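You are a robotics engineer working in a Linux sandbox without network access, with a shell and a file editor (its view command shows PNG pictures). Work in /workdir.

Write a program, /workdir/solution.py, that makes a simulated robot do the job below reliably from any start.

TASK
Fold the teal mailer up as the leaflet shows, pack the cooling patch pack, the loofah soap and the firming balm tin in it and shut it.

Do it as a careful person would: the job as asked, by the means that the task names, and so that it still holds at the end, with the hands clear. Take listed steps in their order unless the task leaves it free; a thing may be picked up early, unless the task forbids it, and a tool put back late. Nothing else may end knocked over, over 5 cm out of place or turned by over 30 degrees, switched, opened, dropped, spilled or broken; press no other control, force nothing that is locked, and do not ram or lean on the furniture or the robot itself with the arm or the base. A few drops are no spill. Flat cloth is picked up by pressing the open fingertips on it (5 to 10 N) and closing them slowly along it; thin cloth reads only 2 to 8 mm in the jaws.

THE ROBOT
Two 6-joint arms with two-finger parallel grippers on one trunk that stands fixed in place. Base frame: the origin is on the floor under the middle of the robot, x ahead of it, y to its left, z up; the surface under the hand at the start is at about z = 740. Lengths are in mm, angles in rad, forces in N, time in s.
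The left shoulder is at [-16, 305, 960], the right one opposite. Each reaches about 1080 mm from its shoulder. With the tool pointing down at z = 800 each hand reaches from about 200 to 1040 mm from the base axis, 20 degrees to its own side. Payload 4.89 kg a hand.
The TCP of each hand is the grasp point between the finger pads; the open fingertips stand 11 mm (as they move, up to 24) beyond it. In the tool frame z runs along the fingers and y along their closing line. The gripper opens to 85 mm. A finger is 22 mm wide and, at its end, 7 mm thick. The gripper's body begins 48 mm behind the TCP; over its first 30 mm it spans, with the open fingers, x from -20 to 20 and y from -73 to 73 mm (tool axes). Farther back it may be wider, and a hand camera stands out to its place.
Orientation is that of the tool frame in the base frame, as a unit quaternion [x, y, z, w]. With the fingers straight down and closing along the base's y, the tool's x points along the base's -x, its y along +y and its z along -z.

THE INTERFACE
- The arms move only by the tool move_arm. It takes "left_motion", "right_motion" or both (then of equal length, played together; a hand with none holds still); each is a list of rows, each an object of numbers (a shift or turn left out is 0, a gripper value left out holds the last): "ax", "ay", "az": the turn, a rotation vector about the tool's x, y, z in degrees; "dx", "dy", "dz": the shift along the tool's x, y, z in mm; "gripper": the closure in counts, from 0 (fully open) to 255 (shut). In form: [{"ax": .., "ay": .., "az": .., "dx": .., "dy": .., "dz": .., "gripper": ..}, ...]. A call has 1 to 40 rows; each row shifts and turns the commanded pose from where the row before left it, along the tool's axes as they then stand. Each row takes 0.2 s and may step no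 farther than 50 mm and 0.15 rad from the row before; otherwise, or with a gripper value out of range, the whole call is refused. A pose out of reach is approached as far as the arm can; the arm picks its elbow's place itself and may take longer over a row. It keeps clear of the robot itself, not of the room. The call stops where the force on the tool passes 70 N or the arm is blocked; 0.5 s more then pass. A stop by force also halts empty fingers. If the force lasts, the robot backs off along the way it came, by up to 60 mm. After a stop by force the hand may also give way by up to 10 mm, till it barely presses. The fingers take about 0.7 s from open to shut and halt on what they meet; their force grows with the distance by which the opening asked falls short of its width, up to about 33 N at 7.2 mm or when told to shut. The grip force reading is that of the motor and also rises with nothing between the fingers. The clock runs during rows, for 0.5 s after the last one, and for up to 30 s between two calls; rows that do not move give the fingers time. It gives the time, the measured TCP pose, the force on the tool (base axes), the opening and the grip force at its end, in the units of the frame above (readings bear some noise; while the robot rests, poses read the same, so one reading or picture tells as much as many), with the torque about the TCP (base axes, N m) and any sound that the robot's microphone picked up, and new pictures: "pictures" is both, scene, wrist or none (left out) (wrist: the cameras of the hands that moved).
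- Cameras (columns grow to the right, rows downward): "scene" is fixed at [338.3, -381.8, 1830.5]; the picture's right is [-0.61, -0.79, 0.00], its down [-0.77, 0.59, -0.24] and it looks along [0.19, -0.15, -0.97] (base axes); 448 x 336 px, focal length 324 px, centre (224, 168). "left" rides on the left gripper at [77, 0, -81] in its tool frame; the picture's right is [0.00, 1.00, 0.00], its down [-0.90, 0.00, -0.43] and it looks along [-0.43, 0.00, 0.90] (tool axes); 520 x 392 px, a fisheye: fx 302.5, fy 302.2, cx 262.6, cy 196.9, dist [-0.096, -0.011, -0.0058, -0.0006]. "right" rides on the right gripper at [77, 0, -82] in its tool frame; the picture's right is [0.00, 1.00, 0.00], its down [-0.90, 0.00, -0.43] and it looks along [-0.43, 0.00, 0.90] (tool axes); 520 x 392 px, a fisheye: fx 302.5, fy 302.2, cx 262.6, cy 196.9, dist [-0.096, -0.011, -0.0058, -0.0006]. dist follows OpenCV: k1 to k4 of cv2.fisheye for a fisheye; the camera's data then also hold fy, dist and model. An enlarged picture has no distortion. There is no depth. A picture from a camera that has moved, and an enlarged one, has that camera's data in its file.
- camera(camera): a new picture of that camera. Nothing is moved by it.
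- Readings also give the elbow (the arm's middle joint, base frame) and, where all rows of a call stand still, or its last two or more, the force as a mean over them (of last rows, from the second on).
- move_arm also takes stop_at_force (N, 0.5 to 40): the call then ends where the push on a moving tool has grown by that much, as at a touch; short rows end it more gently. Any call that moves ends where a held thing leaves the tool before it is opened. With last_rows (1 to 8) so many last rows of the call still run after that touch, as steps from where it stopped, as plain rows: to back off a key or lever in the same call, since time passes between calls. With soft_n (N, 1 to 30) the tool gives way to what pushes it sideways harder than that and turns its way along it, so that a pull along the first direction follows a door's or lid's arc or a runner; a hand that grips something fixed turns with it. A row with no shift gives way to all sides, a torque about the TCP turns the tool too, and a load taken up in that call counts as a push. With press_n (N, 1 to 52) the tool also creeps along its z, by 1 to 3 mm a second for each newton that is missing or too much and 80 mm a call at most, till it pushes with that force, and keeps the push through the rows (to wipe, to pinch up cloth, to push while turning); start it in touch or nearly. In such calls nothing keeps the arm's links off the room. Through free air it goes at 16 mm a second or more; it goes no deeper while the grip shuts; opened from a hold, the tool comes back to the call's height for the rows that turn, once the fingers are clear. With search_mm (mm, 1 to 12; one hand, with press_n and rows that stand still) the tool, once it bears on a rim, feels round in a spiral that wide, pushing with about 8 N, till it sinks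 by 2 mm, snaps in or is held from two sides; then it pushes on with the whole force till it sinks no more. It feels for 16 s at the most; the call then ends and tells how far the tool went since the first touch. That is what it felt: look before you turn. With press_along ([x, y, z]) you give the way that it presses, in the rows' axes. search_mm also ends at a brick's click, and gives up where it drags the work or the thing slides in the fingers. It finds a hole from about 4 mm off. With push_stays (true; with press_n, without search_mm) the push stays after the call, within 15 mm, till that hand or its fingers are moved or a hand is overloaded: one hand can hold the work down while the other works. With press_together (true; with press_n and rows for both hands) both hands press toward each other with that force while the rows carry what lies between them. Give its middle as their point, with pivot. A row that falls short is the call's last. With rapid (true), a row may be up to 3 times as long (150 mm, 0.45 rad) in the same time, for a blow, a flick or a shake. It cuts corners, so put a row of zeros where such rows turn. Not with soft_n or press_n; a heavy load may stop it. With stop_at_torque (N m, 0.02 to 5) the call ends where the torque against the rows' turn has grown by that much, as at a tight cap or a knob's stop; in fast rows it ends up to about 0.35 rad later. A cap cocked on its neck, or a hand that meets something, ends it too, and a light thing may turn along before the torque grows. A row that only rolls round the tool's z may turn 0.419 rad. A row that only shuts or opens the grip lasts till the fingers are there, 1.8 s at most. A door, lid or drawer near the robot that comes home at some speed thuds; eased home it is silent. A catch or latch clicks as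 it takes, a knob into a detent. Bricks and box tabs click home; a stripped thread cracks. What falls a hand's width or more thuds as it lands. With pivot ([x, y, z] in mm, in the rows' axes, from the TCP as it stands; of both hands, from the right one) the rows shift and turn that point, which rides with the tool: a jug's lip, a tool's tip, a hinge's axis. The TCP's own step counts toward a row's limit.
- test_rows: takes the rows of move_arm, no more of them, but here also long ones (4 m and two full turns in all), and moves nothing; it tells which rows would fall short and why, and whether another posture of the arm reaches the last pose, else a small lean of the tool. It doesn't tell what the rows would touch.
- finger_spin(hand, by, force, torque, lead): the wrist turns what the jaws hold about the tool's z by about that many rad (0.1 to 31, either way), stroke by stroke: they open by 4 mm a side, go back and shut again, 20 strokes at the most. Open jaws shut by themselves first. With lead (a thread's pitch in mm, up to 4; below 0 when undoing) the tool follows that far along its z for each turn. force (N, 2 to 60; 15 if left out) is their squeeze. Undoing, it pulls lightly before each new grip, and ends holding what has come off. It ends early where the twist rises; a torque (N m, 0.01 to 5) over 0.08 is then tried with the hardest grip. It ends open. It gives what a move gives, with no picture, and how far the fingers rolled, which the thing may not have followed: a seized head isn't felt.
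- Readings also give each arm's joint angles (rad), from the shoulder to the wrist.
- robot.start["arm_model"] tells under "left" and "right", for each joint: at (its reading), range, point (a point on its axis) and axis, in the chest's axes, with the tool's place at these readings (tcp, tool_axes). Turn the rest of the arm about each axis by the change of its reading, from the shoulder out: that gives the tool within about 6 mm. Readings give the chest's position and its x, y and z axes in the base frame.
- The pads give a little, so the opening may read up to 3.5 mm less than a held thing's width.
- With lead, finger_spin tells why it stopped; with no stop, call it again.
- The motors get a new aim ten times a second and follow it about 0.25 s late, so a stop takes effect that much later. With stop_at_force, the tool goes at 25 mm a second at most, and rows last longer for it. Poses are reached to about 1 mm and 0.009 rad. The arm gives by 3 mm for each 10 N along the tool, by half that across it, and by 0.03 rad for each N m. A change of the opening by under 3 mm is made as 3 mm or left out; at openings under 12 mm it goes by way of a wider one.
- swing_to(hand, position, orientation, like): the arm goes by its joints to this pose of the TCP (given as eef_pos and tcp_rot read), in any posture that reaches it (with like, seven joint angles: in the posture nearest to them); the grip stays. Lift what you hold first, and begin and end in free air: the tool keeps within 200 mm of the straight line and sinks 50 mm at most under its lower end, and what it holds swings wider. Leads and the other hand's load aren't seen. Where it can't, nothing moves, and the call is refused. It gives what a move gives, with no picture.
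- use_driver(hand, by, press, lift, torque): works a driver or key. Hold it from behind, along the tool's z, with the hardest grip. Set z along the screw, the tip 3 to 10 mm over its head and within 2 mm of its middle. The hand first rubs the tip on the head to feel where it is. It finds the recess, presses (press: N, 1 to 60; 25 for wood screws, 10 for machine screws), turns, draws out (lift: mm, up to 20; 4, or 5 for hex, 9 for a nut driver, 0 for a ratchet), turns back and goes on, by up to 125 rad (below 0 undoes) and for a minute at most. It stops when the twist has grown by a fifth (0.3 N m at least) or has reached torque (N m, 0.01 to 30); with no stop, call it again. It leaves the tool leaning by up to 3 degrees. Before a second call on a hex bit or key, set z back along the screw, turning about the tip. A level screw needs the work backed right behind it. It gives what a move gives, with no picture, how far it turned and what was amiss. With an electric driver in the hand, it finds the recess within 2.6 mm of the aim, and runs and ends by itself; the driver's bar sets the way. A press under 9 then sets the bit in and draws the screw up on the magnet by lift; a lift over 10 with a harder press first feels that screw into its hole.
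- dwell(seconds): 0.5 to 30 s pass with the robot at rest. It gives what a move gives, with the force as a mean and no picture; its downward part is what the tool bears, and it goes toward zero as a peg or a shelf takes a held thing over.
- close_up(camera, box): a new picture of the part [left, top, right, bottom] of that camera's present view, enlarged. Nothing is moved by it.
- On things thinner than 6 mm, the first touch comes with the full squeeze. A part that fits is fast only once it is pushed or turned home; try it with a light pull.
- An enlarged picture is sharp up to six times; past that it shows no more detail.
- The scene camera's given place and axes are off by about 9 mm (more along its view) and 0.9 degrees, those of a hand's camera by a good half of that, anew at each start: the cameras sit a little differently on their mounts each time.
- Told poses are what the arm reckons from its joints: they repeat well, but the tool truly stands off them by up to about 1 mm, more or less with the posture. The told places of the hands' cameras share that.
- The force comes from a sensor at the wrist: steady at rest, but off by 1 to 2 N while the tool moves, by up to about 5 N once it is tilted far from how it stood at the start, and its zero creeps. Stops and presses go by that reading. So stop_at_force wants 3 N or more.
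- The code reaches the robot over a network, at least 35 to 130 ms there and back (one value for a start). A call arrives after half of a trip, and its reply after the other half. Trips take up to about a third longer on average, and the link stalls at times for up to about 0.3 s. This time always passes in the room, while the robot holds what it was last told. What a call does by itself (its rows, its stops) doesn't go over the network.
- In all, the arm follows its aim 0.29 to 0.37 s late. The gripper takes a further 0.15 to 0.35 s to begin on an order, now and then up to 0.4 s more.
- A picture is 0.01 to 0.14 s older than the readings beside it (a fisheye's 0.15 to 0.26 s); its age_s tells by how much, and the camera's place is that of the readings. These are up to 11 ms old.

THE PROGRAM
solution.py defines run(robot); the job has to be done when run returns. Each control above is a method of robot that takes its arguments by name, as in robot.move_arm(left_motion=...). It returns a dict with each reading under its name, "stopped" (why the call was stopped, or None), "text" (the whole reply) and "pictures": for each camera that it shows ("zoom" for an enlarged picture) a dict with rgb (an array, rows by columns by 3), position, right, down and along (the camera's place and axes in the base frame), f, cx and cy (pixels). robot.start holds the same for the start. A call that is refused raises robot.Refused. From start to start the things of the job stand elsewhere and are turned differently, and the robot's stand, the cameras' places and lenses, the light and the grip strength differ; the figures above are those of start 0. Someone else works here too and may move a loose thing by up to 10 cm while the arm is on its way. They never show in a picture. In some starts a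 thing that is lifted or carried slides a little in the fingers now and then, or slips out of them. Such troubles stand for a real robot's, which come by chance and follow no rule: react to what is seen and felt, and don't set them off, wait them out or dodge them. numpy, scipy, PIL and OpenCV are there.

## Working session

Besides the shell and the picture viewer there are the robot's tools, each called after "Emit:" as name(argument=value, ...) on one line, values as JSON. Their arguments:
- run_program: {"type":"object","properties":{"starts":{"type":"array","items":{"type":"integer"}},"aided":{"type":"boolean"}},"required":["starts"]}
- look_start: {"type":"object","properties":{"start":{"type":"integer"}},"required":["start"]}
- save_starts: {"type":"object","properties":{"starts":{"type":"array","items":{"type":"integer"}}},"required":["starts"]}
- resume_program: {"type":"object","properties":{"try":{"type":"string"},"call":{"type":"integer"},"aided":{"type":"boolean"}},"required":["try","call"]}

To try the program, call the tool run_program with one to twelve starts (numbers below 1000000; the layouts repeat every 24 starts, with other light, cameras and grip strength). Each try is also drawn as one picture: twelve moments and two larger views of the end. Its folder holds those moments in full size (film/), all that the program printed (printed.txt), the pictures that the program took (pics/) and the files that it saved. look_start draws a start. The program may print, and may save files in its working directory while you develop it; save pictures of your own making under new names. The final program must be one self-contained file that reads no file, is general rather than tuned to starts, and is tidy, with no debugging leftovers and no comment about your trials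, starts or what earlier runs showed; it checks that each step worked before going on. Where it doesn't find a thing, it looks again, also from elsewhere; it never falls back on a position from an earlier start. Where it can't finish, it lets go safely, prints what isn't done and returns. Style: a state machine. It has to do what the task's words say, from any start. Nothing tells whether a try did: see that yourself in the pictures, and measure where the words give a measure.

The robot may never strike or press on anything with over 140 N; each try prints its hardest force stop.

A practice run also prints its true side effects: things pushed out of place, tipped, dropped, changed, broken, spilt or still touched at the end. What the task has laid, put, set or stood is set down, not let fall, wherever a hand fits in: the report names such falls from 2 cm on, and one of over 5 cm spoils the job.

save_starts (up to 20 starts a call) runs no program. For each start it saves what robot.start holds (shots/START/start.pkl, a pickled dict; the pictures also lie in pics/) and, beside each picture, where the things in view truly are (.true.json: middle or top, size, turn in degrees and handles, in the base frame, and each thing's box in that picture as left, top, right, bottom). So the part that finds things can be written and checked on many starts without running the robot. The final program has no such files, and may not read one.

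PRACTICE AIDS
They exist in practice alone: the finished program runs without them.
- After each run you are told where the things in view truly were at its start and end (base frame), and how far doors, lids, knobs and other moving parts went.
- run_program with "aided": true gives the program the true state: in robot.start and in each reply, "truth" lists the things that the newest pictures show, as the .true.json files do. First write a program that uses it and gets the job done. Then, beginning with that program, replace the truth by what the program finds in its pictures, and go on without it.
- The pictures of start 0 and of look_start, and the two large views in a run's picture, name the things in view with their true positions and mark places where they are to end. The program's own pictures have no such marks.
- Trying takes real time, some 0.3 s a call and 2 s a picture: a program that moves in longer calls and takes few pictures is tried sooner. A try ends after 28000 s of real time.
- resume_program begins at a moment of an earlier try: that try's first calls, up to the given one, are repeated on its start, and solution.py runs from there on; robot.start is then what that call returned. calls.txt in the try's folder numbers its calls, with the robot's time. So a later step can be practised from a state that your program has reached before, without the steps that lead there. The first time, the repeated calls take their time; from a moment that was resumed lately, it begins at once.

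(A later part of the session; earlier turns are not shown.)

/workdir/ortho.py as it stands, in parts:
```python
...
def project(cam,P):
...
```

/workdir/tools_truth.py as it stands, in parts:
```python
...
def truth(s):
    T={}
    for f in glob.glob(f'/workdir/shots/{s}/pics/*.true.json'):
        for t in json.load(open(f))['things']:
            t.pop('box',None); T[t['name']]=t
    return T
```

```bash
cd /workdir && cat ortho.py mont.py tools_truth.py && ls shots/9 shots/9/pics && cat shots/9/pics/000_scene.true.json | head -c 5000
```

```text
import numpy as np, cv2, pickle, json
def project(cam,P):
    d=np.asarray(P,float)-np.asarray(cam['position'])
    x=d@np.asarray(cam['right']); y=d@np.asarray(cam['down']); z=d@np.asarray(cam['along'])
    if cam.get('model')=='fisheye':
        r=np.hypot(x,y)+1e-9; th=np.arctan2(r,z); k=cam['dist']; t2=th*th
        td=th*(1+t2*(k[0]+t2*(k[1]+t2*(k[2]+t2*k[3]))))
        return np.stack([cam['f']*td*x/r+cam['cx'],cam['fy']*td*y/r+cam['cy']],-1)
    return np.stack([cam['f']*x/z+cam['cx'],cam['f']*y/z+cam['cy']],-1)
import sys,glob
from PIL import Image
def mont(fs,cols=3,out='/tmp/m.png',scale=1.0):
    ims=[Image.open(f).convert('RGB') for f in fs]
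    ims=[i.resize((int(i.width*scale),int(i.height*scale))) for i in ims]
    w=max(i.width for i in ims); h=max(i.height for i in ims)
    W=Image.new('RGB',(w*min(cols,len(ims)),h*((len(ims)+cols-1)//cols)))
    for k,i in enumerate(ims): W.paste(i,((k%cols)*w,(k//cols)*h))
    W.save(out)
if __name__=='__main__':
    mont(sys.argv[3:],int(sys.argv[1]),scale=float(sys.argv[2]))
import json,glob,pickle,numpy as np
def truth(s):
    T={}
    for f in glob.glob(f'/workdir/shots/{s}/pics/*.true.json'):
        for t in json.load(open(f))['things']:
            t.pop('box',None); T[t['name']]=t
    return T
shots/9:
pics
start.pkl

shots/9/pics:
000_left.json
000_left.png
000_left.true.json
000_right.json
000_right.png
000_right.true.json
000_scene.json
000_scene.png
000_scene.true.json
{"time_s": 0.0, "things": [{"name": "teal mailer", "centre": [734.0, 91.0, 741.0], "size": [186.0, 113.0, 3.0], "yaw": -19.0, "tilt": 0, "foot_top_z": [740.0, 743.0], "box": [162, 162, 236, 233]}, {"name": "cooling patch pack", "centre": [563.0, 356.0, 749.0], "size": [75.0, 46.0, 18.0], "yaw": 53.0, "tilt": 0, "foot_top_z": [740.0, 758.0], "box": [76, 192, 102, 223]}, {"name": "teal mailer inside", "top": [735.0, 94.0, 743.0], "size": [142.0, 86.0], "yaw": -19.0}, {"name": "loofah soap", "centre": [419.0, 309.0, 750.0], "size": [66.0, 44.0, 20.0], "yaw": -97.0, "tilt": 0, "foot_top_z": [740.0, 760.0], "box": [60, 248, 90, 275]}, {"name": "firming balm tin", "centre": [1046.0, -174.0, 749.0], "size": [49.0, 49.0, 19.0], "yaw": 58.0, "tilt": 0, "foot_top_z": [740.0, 759.0], "box": [316, 136, 334, 153]}, {"name": "wiring chart", "centre": [768.0, 598.0, 873.0], "size": [420.0, 173.0, 265.0], "yaw": 135.0, "tilt": 0, "foot_top_z": [740.0, 1005.0], "box": [0, 67, 132, 158]}, {"name": "teal mailer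 front wall", "centre": [705.0, 9.0, 741.0], "moves": "turns", "axis": [-0.94, 0.33, 0.0], "pivot": [715.0, 37.0, 741.0], "now": 0.0, "shut_open": [90.0, 0.0], "box": [190, 189, 250, 248]}, {"name": "teal mailer left front ear", "centre": [597.0, 48.0, 741.0], "handles": [[580.0, 58.0, 741.0]], "moves": "turns", "axis": [0.33, 0.94, 0.0], "pivot": [620.0, 38.0, 741.0], "now": -0.0, "shut_open": [90.0, 0.0], "box": [177, 233, 204, 257]}, {"name": "teal mailer left lid wing", "centre": [693.0, 289.0, 741.0], "handles": [[676.0, 306.0, 741.0]], "moves": "turns", "axis": [0.33, 0.94, 0.0], "pivot": [713.0, 279.0, 741.0], "now": 0.0, "shut_open": [90.0, 0.0], "box": [119, 163, 151, 190]}, {"name": "teal mailer right front ear", "centre": [814.0, -28.0, 741.0], "handles": [[834.0, -31.0, 741.0]], "moves": "turns", "axis": [-0.33, -0.94, 0.0], "pivot": [790.0, -22.0, 741.0], "now": -0.0, "shut_open": [90.0, 0.0], "box": [236, 179, 258, 203]}, {"name": "teal mailer tuck flap", "centre": [818.0, 331.0, 741.0], "handles": [[824.0, 349.0, 741.0]], "moves": "turns", "axis": [0.94, -0.33, 0.0], "pivot": [809.0, 305.0, 741.0], "now": -0.0, "shut_open": [90.0, 0.0], "box": [120, 118, 167, 160]}, {"name": "teal mailer left outer wall", "centre": [617.0, 132.0, 741.0], "moves": "turns", "axis": [0.33, 0.94, 0.0], "pivot": [646.0, 122.0, 741.0], "now": -0.0, "shut_open": [90.0, 0.0], "box": [145, 205, 189, 249]}, {"name": "teal mailer left wall top", "centre": [585.0, 143.0, 741.0], "moves": "turns", "axis": [0.33, 0.94, 0.0], "pivot": [588.0, 142.0, 741.0], "now": 0.0, "shut_open": [90.0, 0.0], "box": [145, 220, 171, 249]}, {"name": "teal mailer left back ear", "centre": [654.0, 210.0, 741.0], "handles": [[634.0, 212.0, 741.0]], "moves": "turns", "axis": [0.33, 0.94, 0.0], "pivot": [678.0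, 203.0, 741.0], "now": 0.0, "shut_open": [90.0, 0.0], "box": [139, 190, 162, 215]}, {"name": "teal mailer lid", "centre": [791.0, 253.0, 741.0], "moves": "turns", "axis": [0.94, -0.33, 0.0], "pivot": [773.0, 202.0, 741.0], "now": -0.0, "shut_open": [90.0, 0.0], "box": [127, 126, 192, 187]}, {"name": "teal mailer right outer wall", "centre": [851.0, 50.0, 741.0], "moves": "turns", "axis": [-0.33, -0.94, 0.0], "pivot": [822.0, 60.0, 741.0], "now": -0.0, "shut_open": [90.0, 0.0], "box": [209, 148, 251, 188]}]}
```

```bash
cd /workdir && python3 mont.py 3 1.0 runs/015_start9/pics/010_zoom.png runs/015_start9/pics/012_zoom.png runs/015_start9/pics/015_zoom.png && cp /tmp/m.png /tmp/m1.png && python3 mont.py 4 0.9 runs/015_start9/pics/00[1-7]_zoom.png && cp /tmp/m.png /tmp/m2.png; cat runs/015_start9/pics/010_zoom.json; cat runs/015_start9/printed.txt
```

```text
{"position": [560.1, -231.0, 1037.4], "right": [1.0, -0.0009, -0.0015], "down": [-0.0017, -0.4335, -0.9011], "along": [0.0002, 0.9011, -0.4335], "f": 439.6, "cx": 253.8, "cy": 333.4, "age_s": 0.205} t=8.7 rt=8 right p=[ 560.4 -149.9  960.3] F=[-0.1  1.7  0. ] w=85.3 gf=0.0 stop=None
 t=8.7 rt=8 left p=[559.7 130.1 899.5] F=[ 0.  -0.1  0.5] w=0.0 gf=26.1 stop=None
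 t=12.3 rt=12 left p=[559.8 129.9 899.8] F=[0.4 0.6 0. ] w=0.0 gf=25.8 stop=None
 t=16.4 rt=14 left p=[559.6 129.8 899.8] F=[0.3 0.  0. ] w=85.3 gf=0.0 stop=None
 t=25.2 rt=20 left p=[734.2  89.4 753.7] F=[-2.5  1.4  9.4] w=85.5 gf=0.3 stop=None
drag t=26.9 rt=23 left p=[698.4 102.1 753.4] F=[ 2.6 -1.2  8. ] w=86.4 gf=2.5 stop=None
   T [0.01, 0.02, -0.02]    {} [706.0, 101.0, 741.0] -20.0 0
turn t=28.4 rt=26 left p=[697.2 102.1 753.7] F=[ 1.9 -1.1  7.9] w=85.5 gf=0.2 stop=None
   T [-0.09, -0.07, -0.21]    {} [706.0, 105.0, 741.0] -20.0 0
both t=29.8 rt=28 left p=[660.1 115.1 753.8] F=[ 2.5 -1.   8.8] w=86.1 gf=1.2 stop=None
   T [0.02, -0.05, -0.09]    {} [688.0, 115.0, 741.0] -18.0 0
```

View /tmp/m1.png

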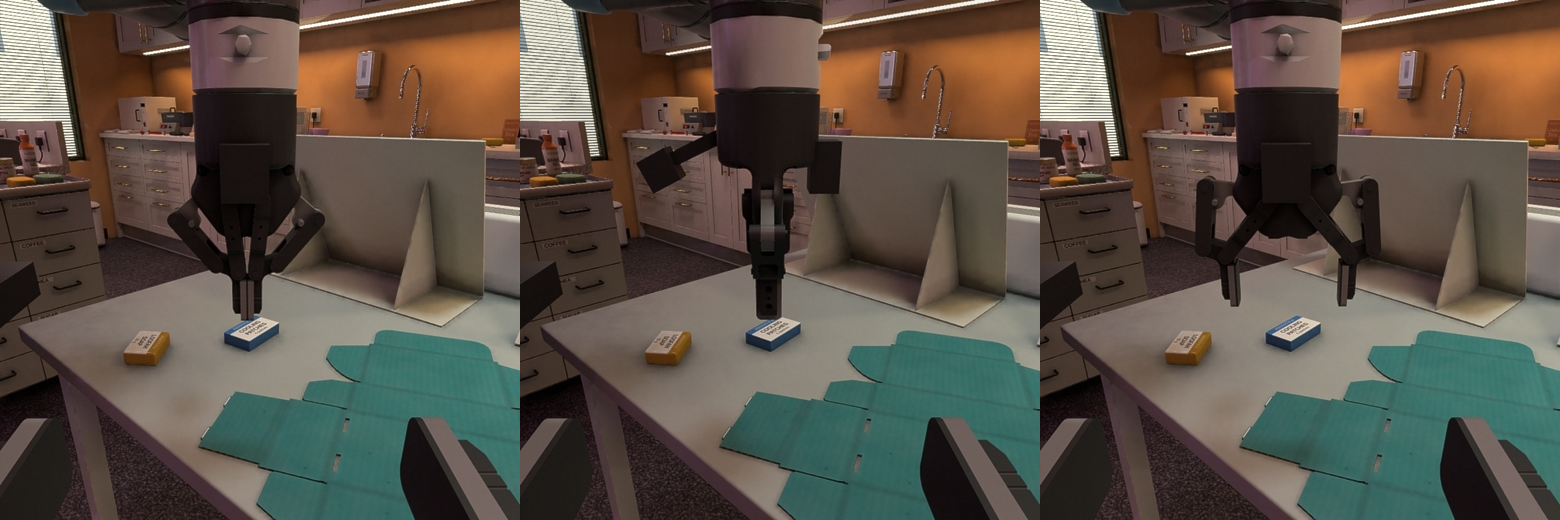

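View /tmp/m2.png

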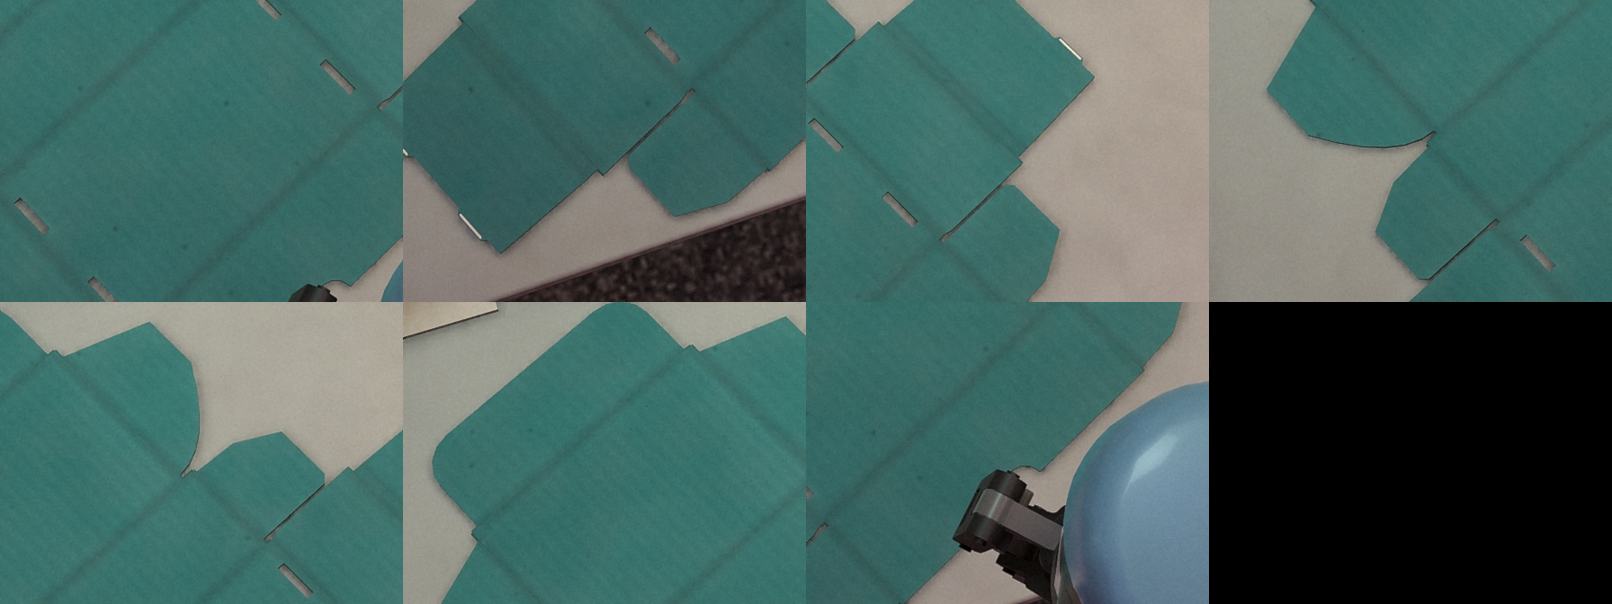

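```bash
cd /workdir && cat > /tmp/st.py <<'E'
import numpy as np, cv2, json, sys
sys.path.insert(0,'/workdir')
from ortho import project
S=3.0
xs=np.arange(-240,240,1/S); ys=np.arange(300,-135,-1/S)
X,Y=np.meshgrid(xs,ys)
a=np.radians(-19.3); C=np.array([734,91,743.])
P=np.stack([C[0]+X*np.cos(a)-Y*np.sin(a),C[1]+X*np.sin(a)+Y*np.cos(a),X*0+743],-1)
acc=np.zeros(X.shape+(3,)); W=np.zeros(X.shape)
for i in range(1,8):
    cam=json.load(open(f'runs/015_start9/pics/{i:03d}_zoom.json')); im=cv2.imread(f'runs/015_start9/pics/{i:03d}_zoom.png')
    uv=project(cam,P).astype(np.float32)
    o=cv2.remap(im,uv[...,0],uv[...,1],cv2.INTER_CUBIC)
    w=np.clip(np.minimum(np.minimum(uv[...,0],im.shape[1]-1-uv[...,0]),np.minimum(uv[...,1],im.shape[0]-1-uv[...,1])),0,None)
    acc+=o*w[...,None]; W+=w
out=(acc/np.maximum(W,1e-6)[...,None]).astype(np.uint8)
cv2.imwrite('/tmp/blank_raw.png',out)
out=cv2.convertScaleAbs(out,alpha=1.4)
for x in range(-240,241,20):
    u=int((x+240)*S); cv2.line(out,(u,0),(u,12),(0,0,255),1); cv2.putText(out,str(x),(u-12,24),0,0.35,(0,0,255),1)
for y in range(-120,301,20):
    v=int((300-y)*S); cv2.line(out,(0,v),(12,v),(0,0,255),1); cv2.putText(out,str(y),(14,v+4),0,0.35,(0,0,255),1)
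cv2.imwrite('/tmp/blank.png',out)
# gripper
ims=[]
for i in (10,12,15):
    cam=json.load(open(f'runs/015_start9/pics/{i:03d}_zoom.json')); im=cv2.imread(f'runs/015_start9/pics/{i:03d}_zoom.png')
    S=2.5
    xs=np.arange(-110,110,1/S); zs=np.arange(240,-40,-1/S); X,Z=np.meshgrid(xs,zs)
    P=np.stack([560+X,130+X*0,900+Z],-1); uv=project(cam,P).astype(np.float32)
    o=cv2.remap(im,uv[...,0],uv[...,1],cv2.INTER_CUBIC); o=(255*(o/255.)**0.55).astype(np.uint8)
    for x in range(-100,101,20):
        u=int((x+110)*S); o[::4,u]=(0,0,255); cv2.putText(o,str(x),(u-12,12),0,0.35,(0,255,255),1)
    for z in range(-40,241,20):
        v=min(int((240-z)*S),o.shape[0]-1); o[v,::4]=(0,0,255); cv2.putText(o,str(z),(2,v-2),0,0.35,(0,255,255),1)
    ims.append(o)
cv2.imwrite('/tmp/grip.png',np.hstack(ims))
E
python3 /tmp/st.py
```

```text
(no output)
```

View /tmp/blank.png

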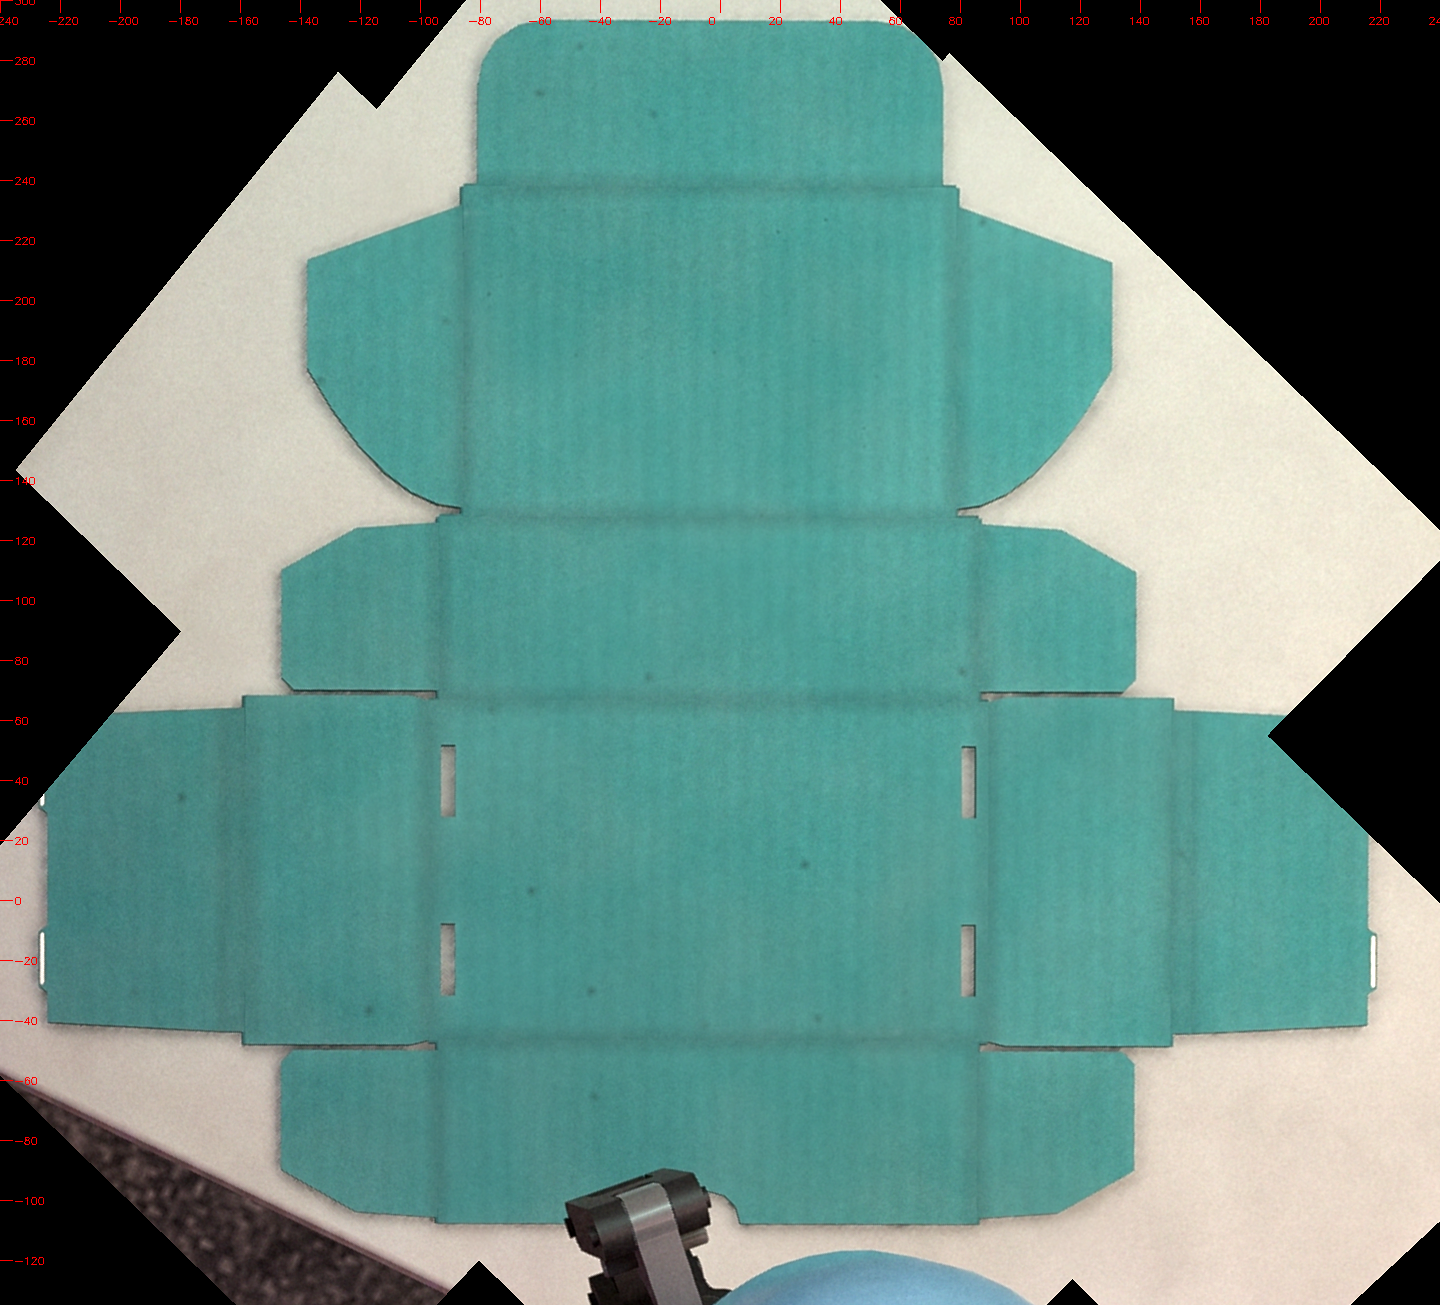

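View /tmp/grip.png

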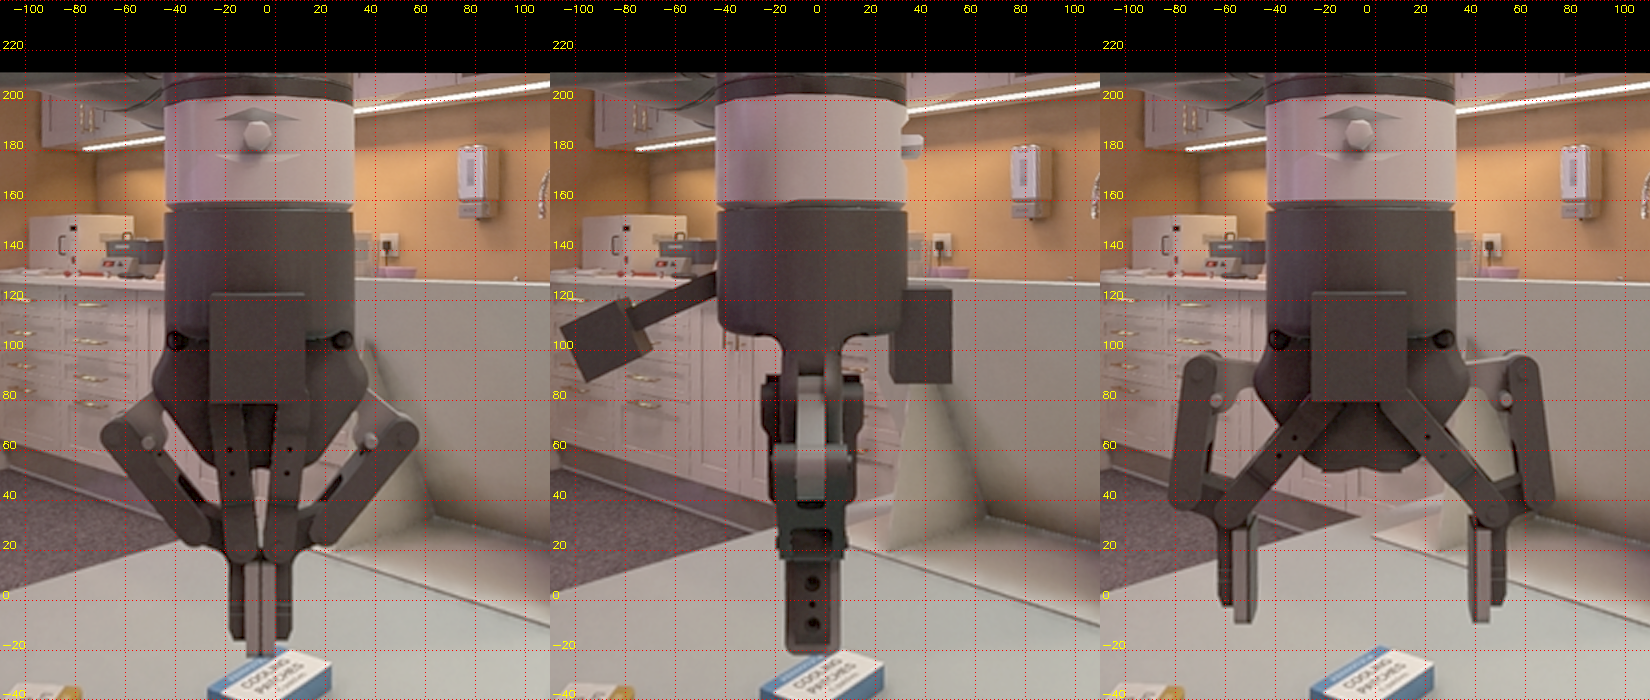

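```bash
cd /workdir
cat > /tmp/lay.py <<'E'
import numpy as np, cv2, json, sys, pickle
sys.path.insert(0,'/workdir')
from ortho import project
from tools_truth import truth
half=[(0,-117.5),(118,-114),(142,-100),(142,-58),(220,-52),(220,52),(142,58),(142,100),(118,114),(83,119),(107,133),(134,167),(134,203),(83,221),(77,283),(0,283)]
out=np.array(half+[(-x,y) for x,y in half[::-1]])
S=0.27
ims=[]
for s in range(24):
    cam=json.load(open(f'shots/{s}/pics/000_scene.json')); im=cv2.imread(f'shots/{s}/pics/000_scene.png'); T=truth(s)
    A=T['wiring chart']['yaw'] if 'wiring chart' in T else 0
    cls='A' if T['teal mailer']['centre'][1]>-300 else 'B'
    y0=700 if cls=='A' else 250
    X,Y=np.meshgrid(np.arange(1250,100,-1/S),np.arange(y0,y0-1350,-1/S),indexing='ij')
    uv=project(cam,np.stack([X,Y,X*0+740],-1)).astype(np.float32)
    o=cv2.remap(im,uv[...,0],uv[...,1],cv2.INTER_LINEAR)
    px=lambda p:np.stack([(y0-p[...,1])*S,(1250-p[...,0])*S],-1).astype(np.int32)
    for n,t in T.items():
        if 'size' not in t or 'centre' not in t: continue
        a=np.radians(t['yaw']); R=np.array([[np.cos(a),-np.sin(a)],[np.sin(a),np.cos(a)]])
        pts=out if n=='teal mailer' else np.array([(1,1),(1,-1),(-1,-1),(-1,1)])*np.array(t['size'][:2])/2
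        cv2.polylines(o,[px(pts@R.T+t['centre'][:2])],True,(0,0,255),1)
    for c in((60,420),(60,-420)): cv2.circle(o,tuple(int(v) for v in px(np.array(c,float))),int(900*S),(0,255,255),1)
    cv2.line(o,tuple(int(v) for v in px(np.array([100,0.]))),tuple(int(v) for v in px(np.array([1250,0.]))),(255,255,0),1)
    cv2.putText(o,str(s),(4,16),0,0.6,(255,255,255),2)
    ims.append((cls,o))
for c in 'AB':
    l=[o for k,o in ims if k==c]
    while len(l)%5: l.append(l[0]*0)
    cv2.imwrite(f'/tmp/lay{c}.png',np.vstack([np.hstack(l[i:i+5]) for i in range(0,len(l),5)]))
E
python3 /tmp/lay.py
```

```text
(no output)
```

View /tmp/layA.png

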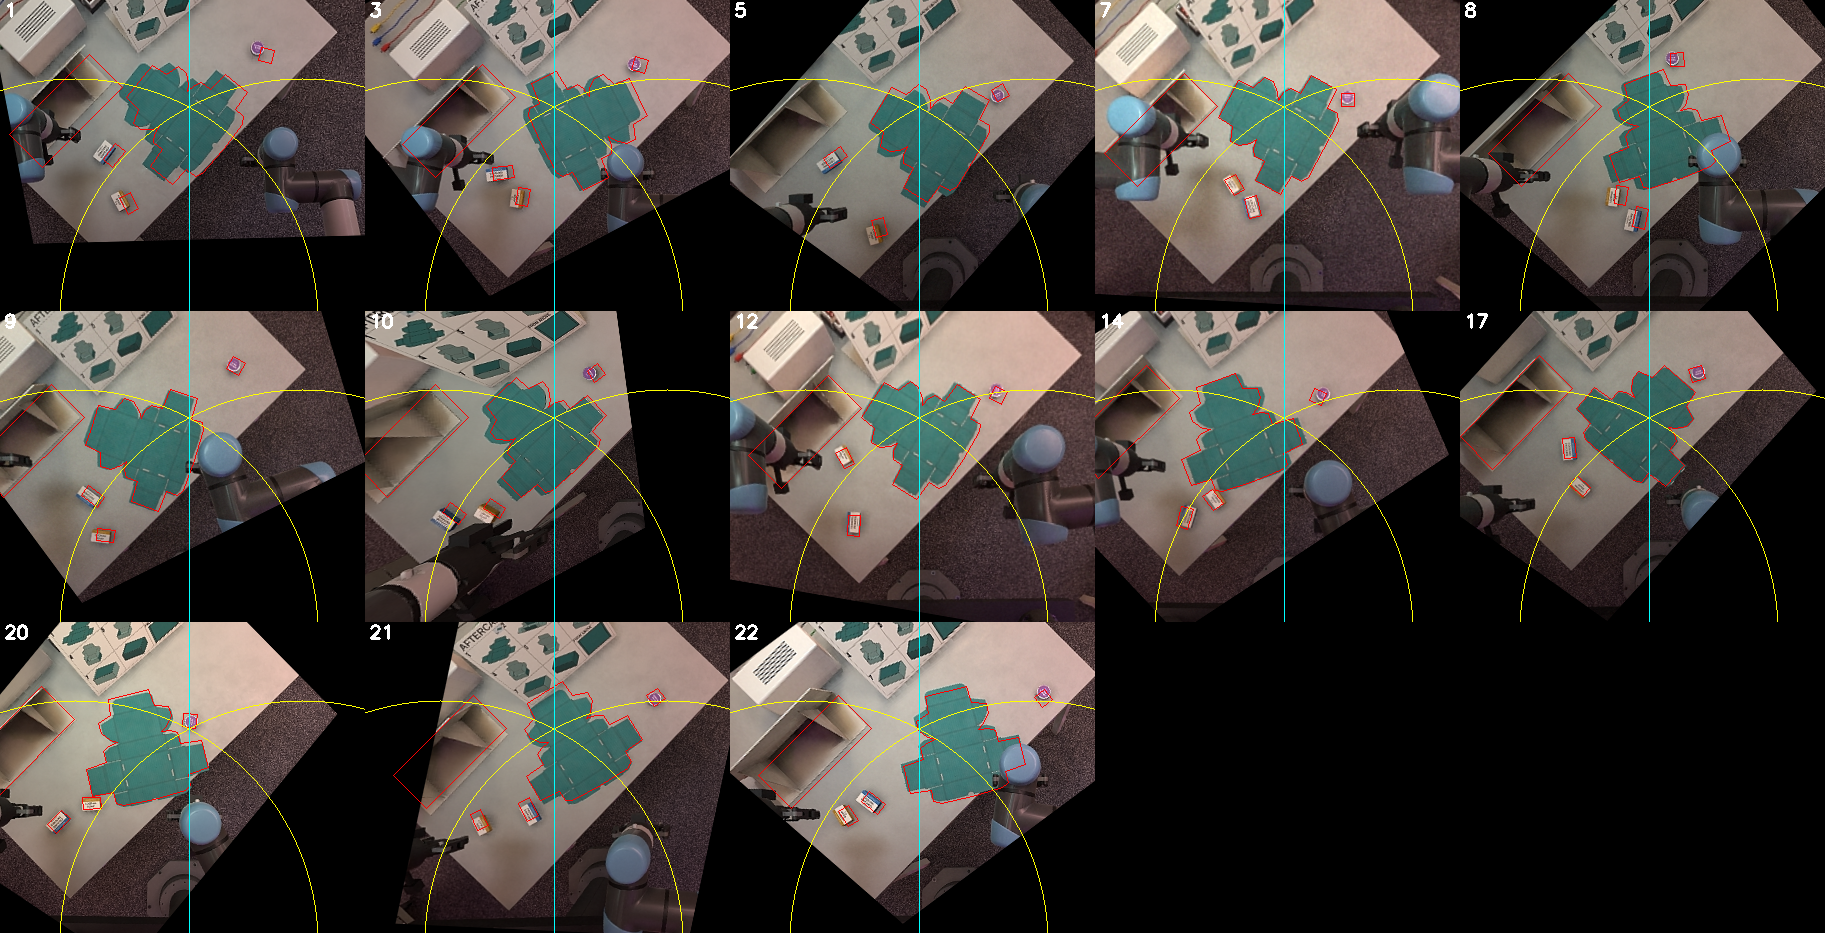

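View /tmp/layB.png

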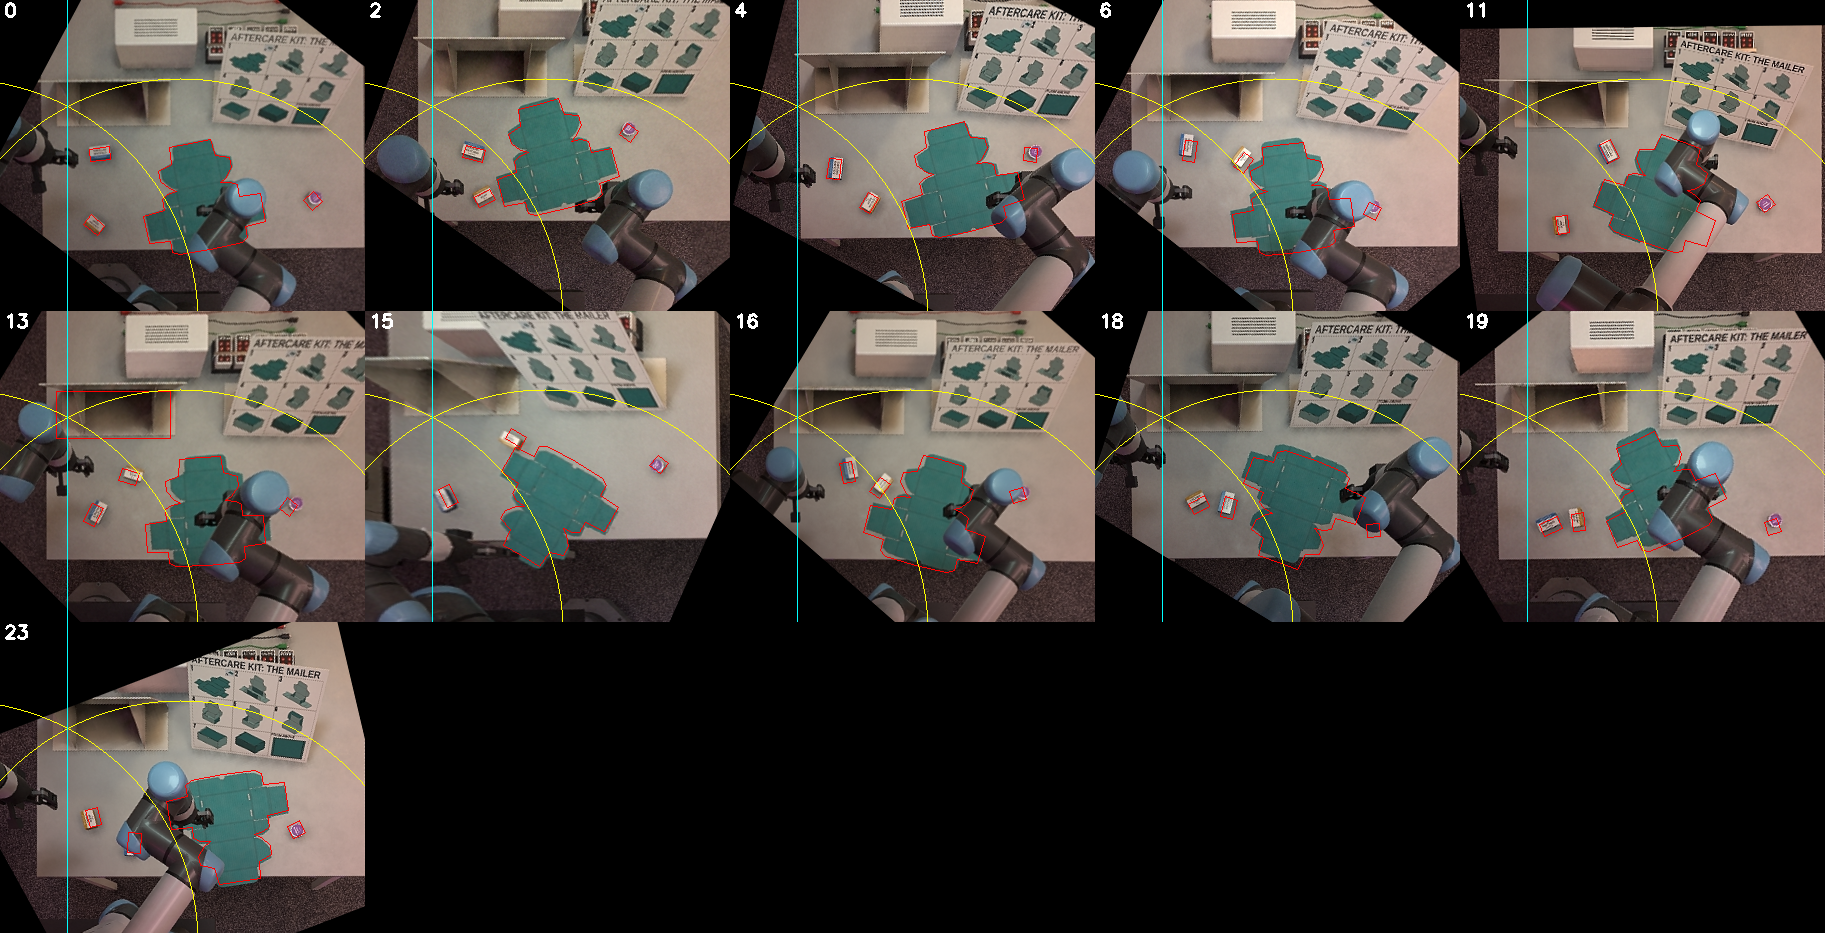

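```bash
cd /workdir && ls runs; for f in 8 9 10; do echo "## e$f"; cat dev/e$f.py; done; python3 -c "
import pickle;d=pickle.load(open('shots/9/start.pkl','rb'));print(d.keys());print(d['arm_model']['left']);print(d['text'][:1500])"
```

```text
003_start3
004_start21
005_start8
006_start8
007_start8
008_start8
009_start8
010_start8
011_start8
012_start8
013_start8
014_start8
015_start9
## e8
def run(robot):
    b=Bot(robot)
    C=np.array([702,-78.,740.]); M=rot(UP,-70)
    ex,ey=M[:,0],M[:,1]
    def st(tag):
        p=M.T@(b.pose('right')[0]-C); F=M.T@b.force('right'); y=p[1]+11;z=p[2]-24
        R=M.T@b.pose('right')[1]
        print(tag,round(b.last['clock'],1),'tip',np.array([y,z]),'F',F,'T',M.T@b.last['right_wrist_torque']*10,'Mom %.3f'%((-F[2]*(-56.5-y)-F[1]*(z-1.5))/1000),'zax',R[:,2]*57.3,b.last['right_grip_width'],b.truth.get('front wall',{}).get('now'))
    def rel(a0,a1,n=1):
        p=b.pose('right')[0]; f=lambda a:61*(-ey*np.cos(np.radians(a))+UP*np.sin(np.radians(a)))
        return [(p+f(a)-f(a0),None) for a in np.linspace(a0,a1,n+1)[1:]]
    st('s')
    for a in np.arange(9,24,1.5):
        b.go('right',rel(a,a+1.5),pictures='wrist'); st('lifted')
        if b.truth['front wall']['now']<6: break
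## e9
def run(robot):
    b=Bot(robot)
    C=np.array([703,-78.,740.]); M=rot(UP,-70)
    ex,ey=M[:,0],M[:,1]
    W=lambda x,y,z:C+M@np.array([x,y,z],float)
    tip=lambda R,P:P-R[:,2]*24
    RR=frame(-UP,x=-ey)
    P=lambda y,z:tip(RR,W(35,y-11,z))
    def st(tag):
        p=M.T@(b.pose('right')[0]-C); F=M.T@b.force('right'); y=p[1]+11;z=p[2]-24
        print(tag,round(b.last['clock'],1),'tip',np.array([y,z]),'F',F,'Mom %.3f'%((-F[2]*(-56.5-y)-F[1]*(z-1.5))/1000),b.last['stopped'],end=''); b.angles()
    def rel(a0,a1,n=1):
        p=b.pose('right')[0]; f=lambda a:61*(-ey*np.cos(np.radians(a))+UP*np.sin(np.radians(a)))
        return [(p+f(a)-f(a0),None) for a in np.linspace(a0,a1,n+1)[1:]]
    b.go('right',rel(25.5,45,5),pictures='wrist'); st('lifted')
    b.go('right',[(P(-118,22),None)],step=6,pictures='wrist'); st('released')
    if b.truth['front wall']['now']<8: return
    def arc(a0,a1,r=58,drop=6):
        out=[]
        for a in np.linspace(a0,a1,int(abs(a1-a0)/8)+2)[1:]:
            t=np.radians(a)
            if a<=90: out.append((P(-56.5-61*np.cos(t)-1.5,1.5+61*np.sin(t)-14),RR))
            else: out.append((P(-56.5-50*np.cos(t)-1.5*np.sin(t),1.5+50*np.sin(t)-1.5*np.cos(t)),RR))
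        return out
    a=b.truth['front wall']['now']
    b.go('right',[(P(-118,max(2,61*np.sin(np.radians(a))-13)),None)]); st('down')
    b.go('right',arc(a,45),pictures='wrist'); st('45')
    b.go('right',arc(45,60),pictures='wrist'); st('60')
    b.go('right',[(P(-115,25),RR)],step=8,pictures='wrist'); st('rel')
    for a in (90,110,125):
        b.go('right',[(P(-100,35),RR)]+arc(60,a),pictures='wrist'); st(str(a))
        b.go('right',[(P(-100,35),RR)],step=10,pictures='wrist'); st('rel')
    robot.dwell(seconds=8); b.look('right'); b.angles()
## e10
def run(robot):
    b=Bot(robot)
    C=np.array([703,-78.,740.]); M=rot(UP,-70)
    ex,ey=M[:,0],M[:,1]
    W=lambda x,y,z:C+M@np.array([x,y,z],float)
    tip=lambda R,P:P-R[:,2]*24
    RR=frame(-UP,x=-ey)
    P=lambda y,z:tip(RR,W(35,y-11,z))
    def st(tag):
        p=M.T@(b.pose('right')[0]-C); F=M.T@b.force('right'); y=p[1]+11;z=p[2]-24
        print(tag,round(b.last['clock'],1),'tip',np.array([y,z]),'F',F,'Mom %.3f'%((-F[2]*(-56.5-y)-F[1]*(z-1.5))/1000),b.last['stopped'],end=''); b.angles()
    RL=b.pose('left')[1]
    b.go('left',[(b.pose('left')[0]+UP*25,None),(tip(RL,W(-30,45,14)),RL)])
    b.go('left',[(None,None)]*6,press_n=20,push_stays=True,press_along=[float(v) for v in RL.T@-UP]); b.show('left')
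    def arc(a0,a1,r=58,drop=6):
        out=[]
        for a in np.linspace(a0,a1,int(abs(a1-a0)/10)+2)[1:]:
            t=np.radians(a)
            if a<=90: out.append((P(-56.5-61*np.cos(t)-1.5,1.5+61*np.sin(t)-14),RR))
            else: out.append((P(-56.5-50*np.cos(t)-1.5*np.sin(t),1.5+50*np.sin(t)-1.5*np.cos(t)),RR))
        return out
    b.go('right',arc(60,150),pictures='wrist'); st('150')
    b.go('right',arc(150,60),pictures='wrist'); st('rel')
    b.go('right',arc(60,170),pictures='wrist'); st('170')
    b.go('right',[(b.pose('right')[0]-UP*10,None)],step=2,stop_at_force=10,pictures='wrist'); st('flat')
    b.go('right',arc(170,60),pictures='wrist'); st('rel')
    b.go('right',arc(60,170)); st('170')
    b.go('right',[(None,None)]*8,press_n=30,pictures='wrist'); st('flat')
    robot.dwell(seconds=10)
    b.go('right',arc(170,60),pictures='both'); st('rel')
dict_keys(['stopped', 'text', 'clock', 'left_eef_pos', 'left_tcp_rot', 'left_wrist_force', 'left_wrist_torque', 'left_grip_width', 'left_grip_force', 'left_joint angles', 'left_elbow', 'right_eef_pos', 'right_tcp_rot', 'right_wrist_force', 'right_wrist_torque', 'right_grip_width', 'right_grip_force', 'right_joint angles', 'right_elbow', 'chest position', 'chest axes', 'pictures', 'arm_model'])
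{'at': [-0.26826, 0.22707, 0.0, 1.58546, 1.81287, 1.5708, -0.26843], 'range': [[-2.96706, 2.96706], [-1.65806, 1.95477], [0.0, 0.0], [0.03491, 2.86234], [-1.15192, 4.76475], [-2.96706, 2.96706], [-3.05433, 3.05433]], 'point': [[60.0, 420.0, 0.0], [96.6, 286.9, 0.0], [96.6, 286.9, 0.0], [154.1, 438.6, 414.1], [521.1, 539.5, 320.3], [554.8, 417.0, 320.3], [651.2, 443.5, 220.3]], 'axis': [[0.0, 0.0, -1.0], [-0.265, 0.9642, 0.0], [0.0, 0.0, 0.0], [-0.265, 0.9642, 0.0], [0.265, -0.9642, 0.0], [0.9642, 0.265, 0.0004], [-0.0004, -0.0001, 1.0]], 'slides': [False, False, False, False, False, False, False], 'tcp': [651.3, 443.6, 78.3], 'tool_axes': [[-1.0, 0.0001, -0.0004], [0.0001, 1.0, 0.0001], [0.0004, 0.0001, -1.0]]}
clock: 0.0
left_eef_pos: [651.4, 443.6, 1038.4]
left_tcp_rot: [0.0, 1.0, 0.0, 0.0]
left_wrist_force: [0.0, 0.0, 0.0]
left_wrist_torque: [0.0, 0.0, 0.0]
left_grip_width: 85.3
left_grip_force: 0.1
left_joint angles: [-0.269, 0.227, 0.0, 1.585, 1.813, 1.571, -0.269]
left_elbow: [153.9, 438.9, 1374.1]
right_eef_pos: [636.6, -92.5, 1025.5]
right_tcp_rot: [0.0, 1.0, 0.0, 0.001]
right_wrist_force: [0.0, 0.0, 0.0]
right_wrist_torque: [0.0, 0.0, 0.0]
right_grip_width: 85.3
right_grip_force: 0.1
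right_joint angles: [0.312, 0.401, 0.0, 1.384, 1.787, 1.571, 0.312]
right_elbow: [216.2, -362.2, 1351.1]
chest position: [-0.1, 0.1, 960.1]
chest axes: [[1.0, 0.0, 0.0], [0.0, 1.0, 0.0], [0.0, 0.0, 1.0]]
```

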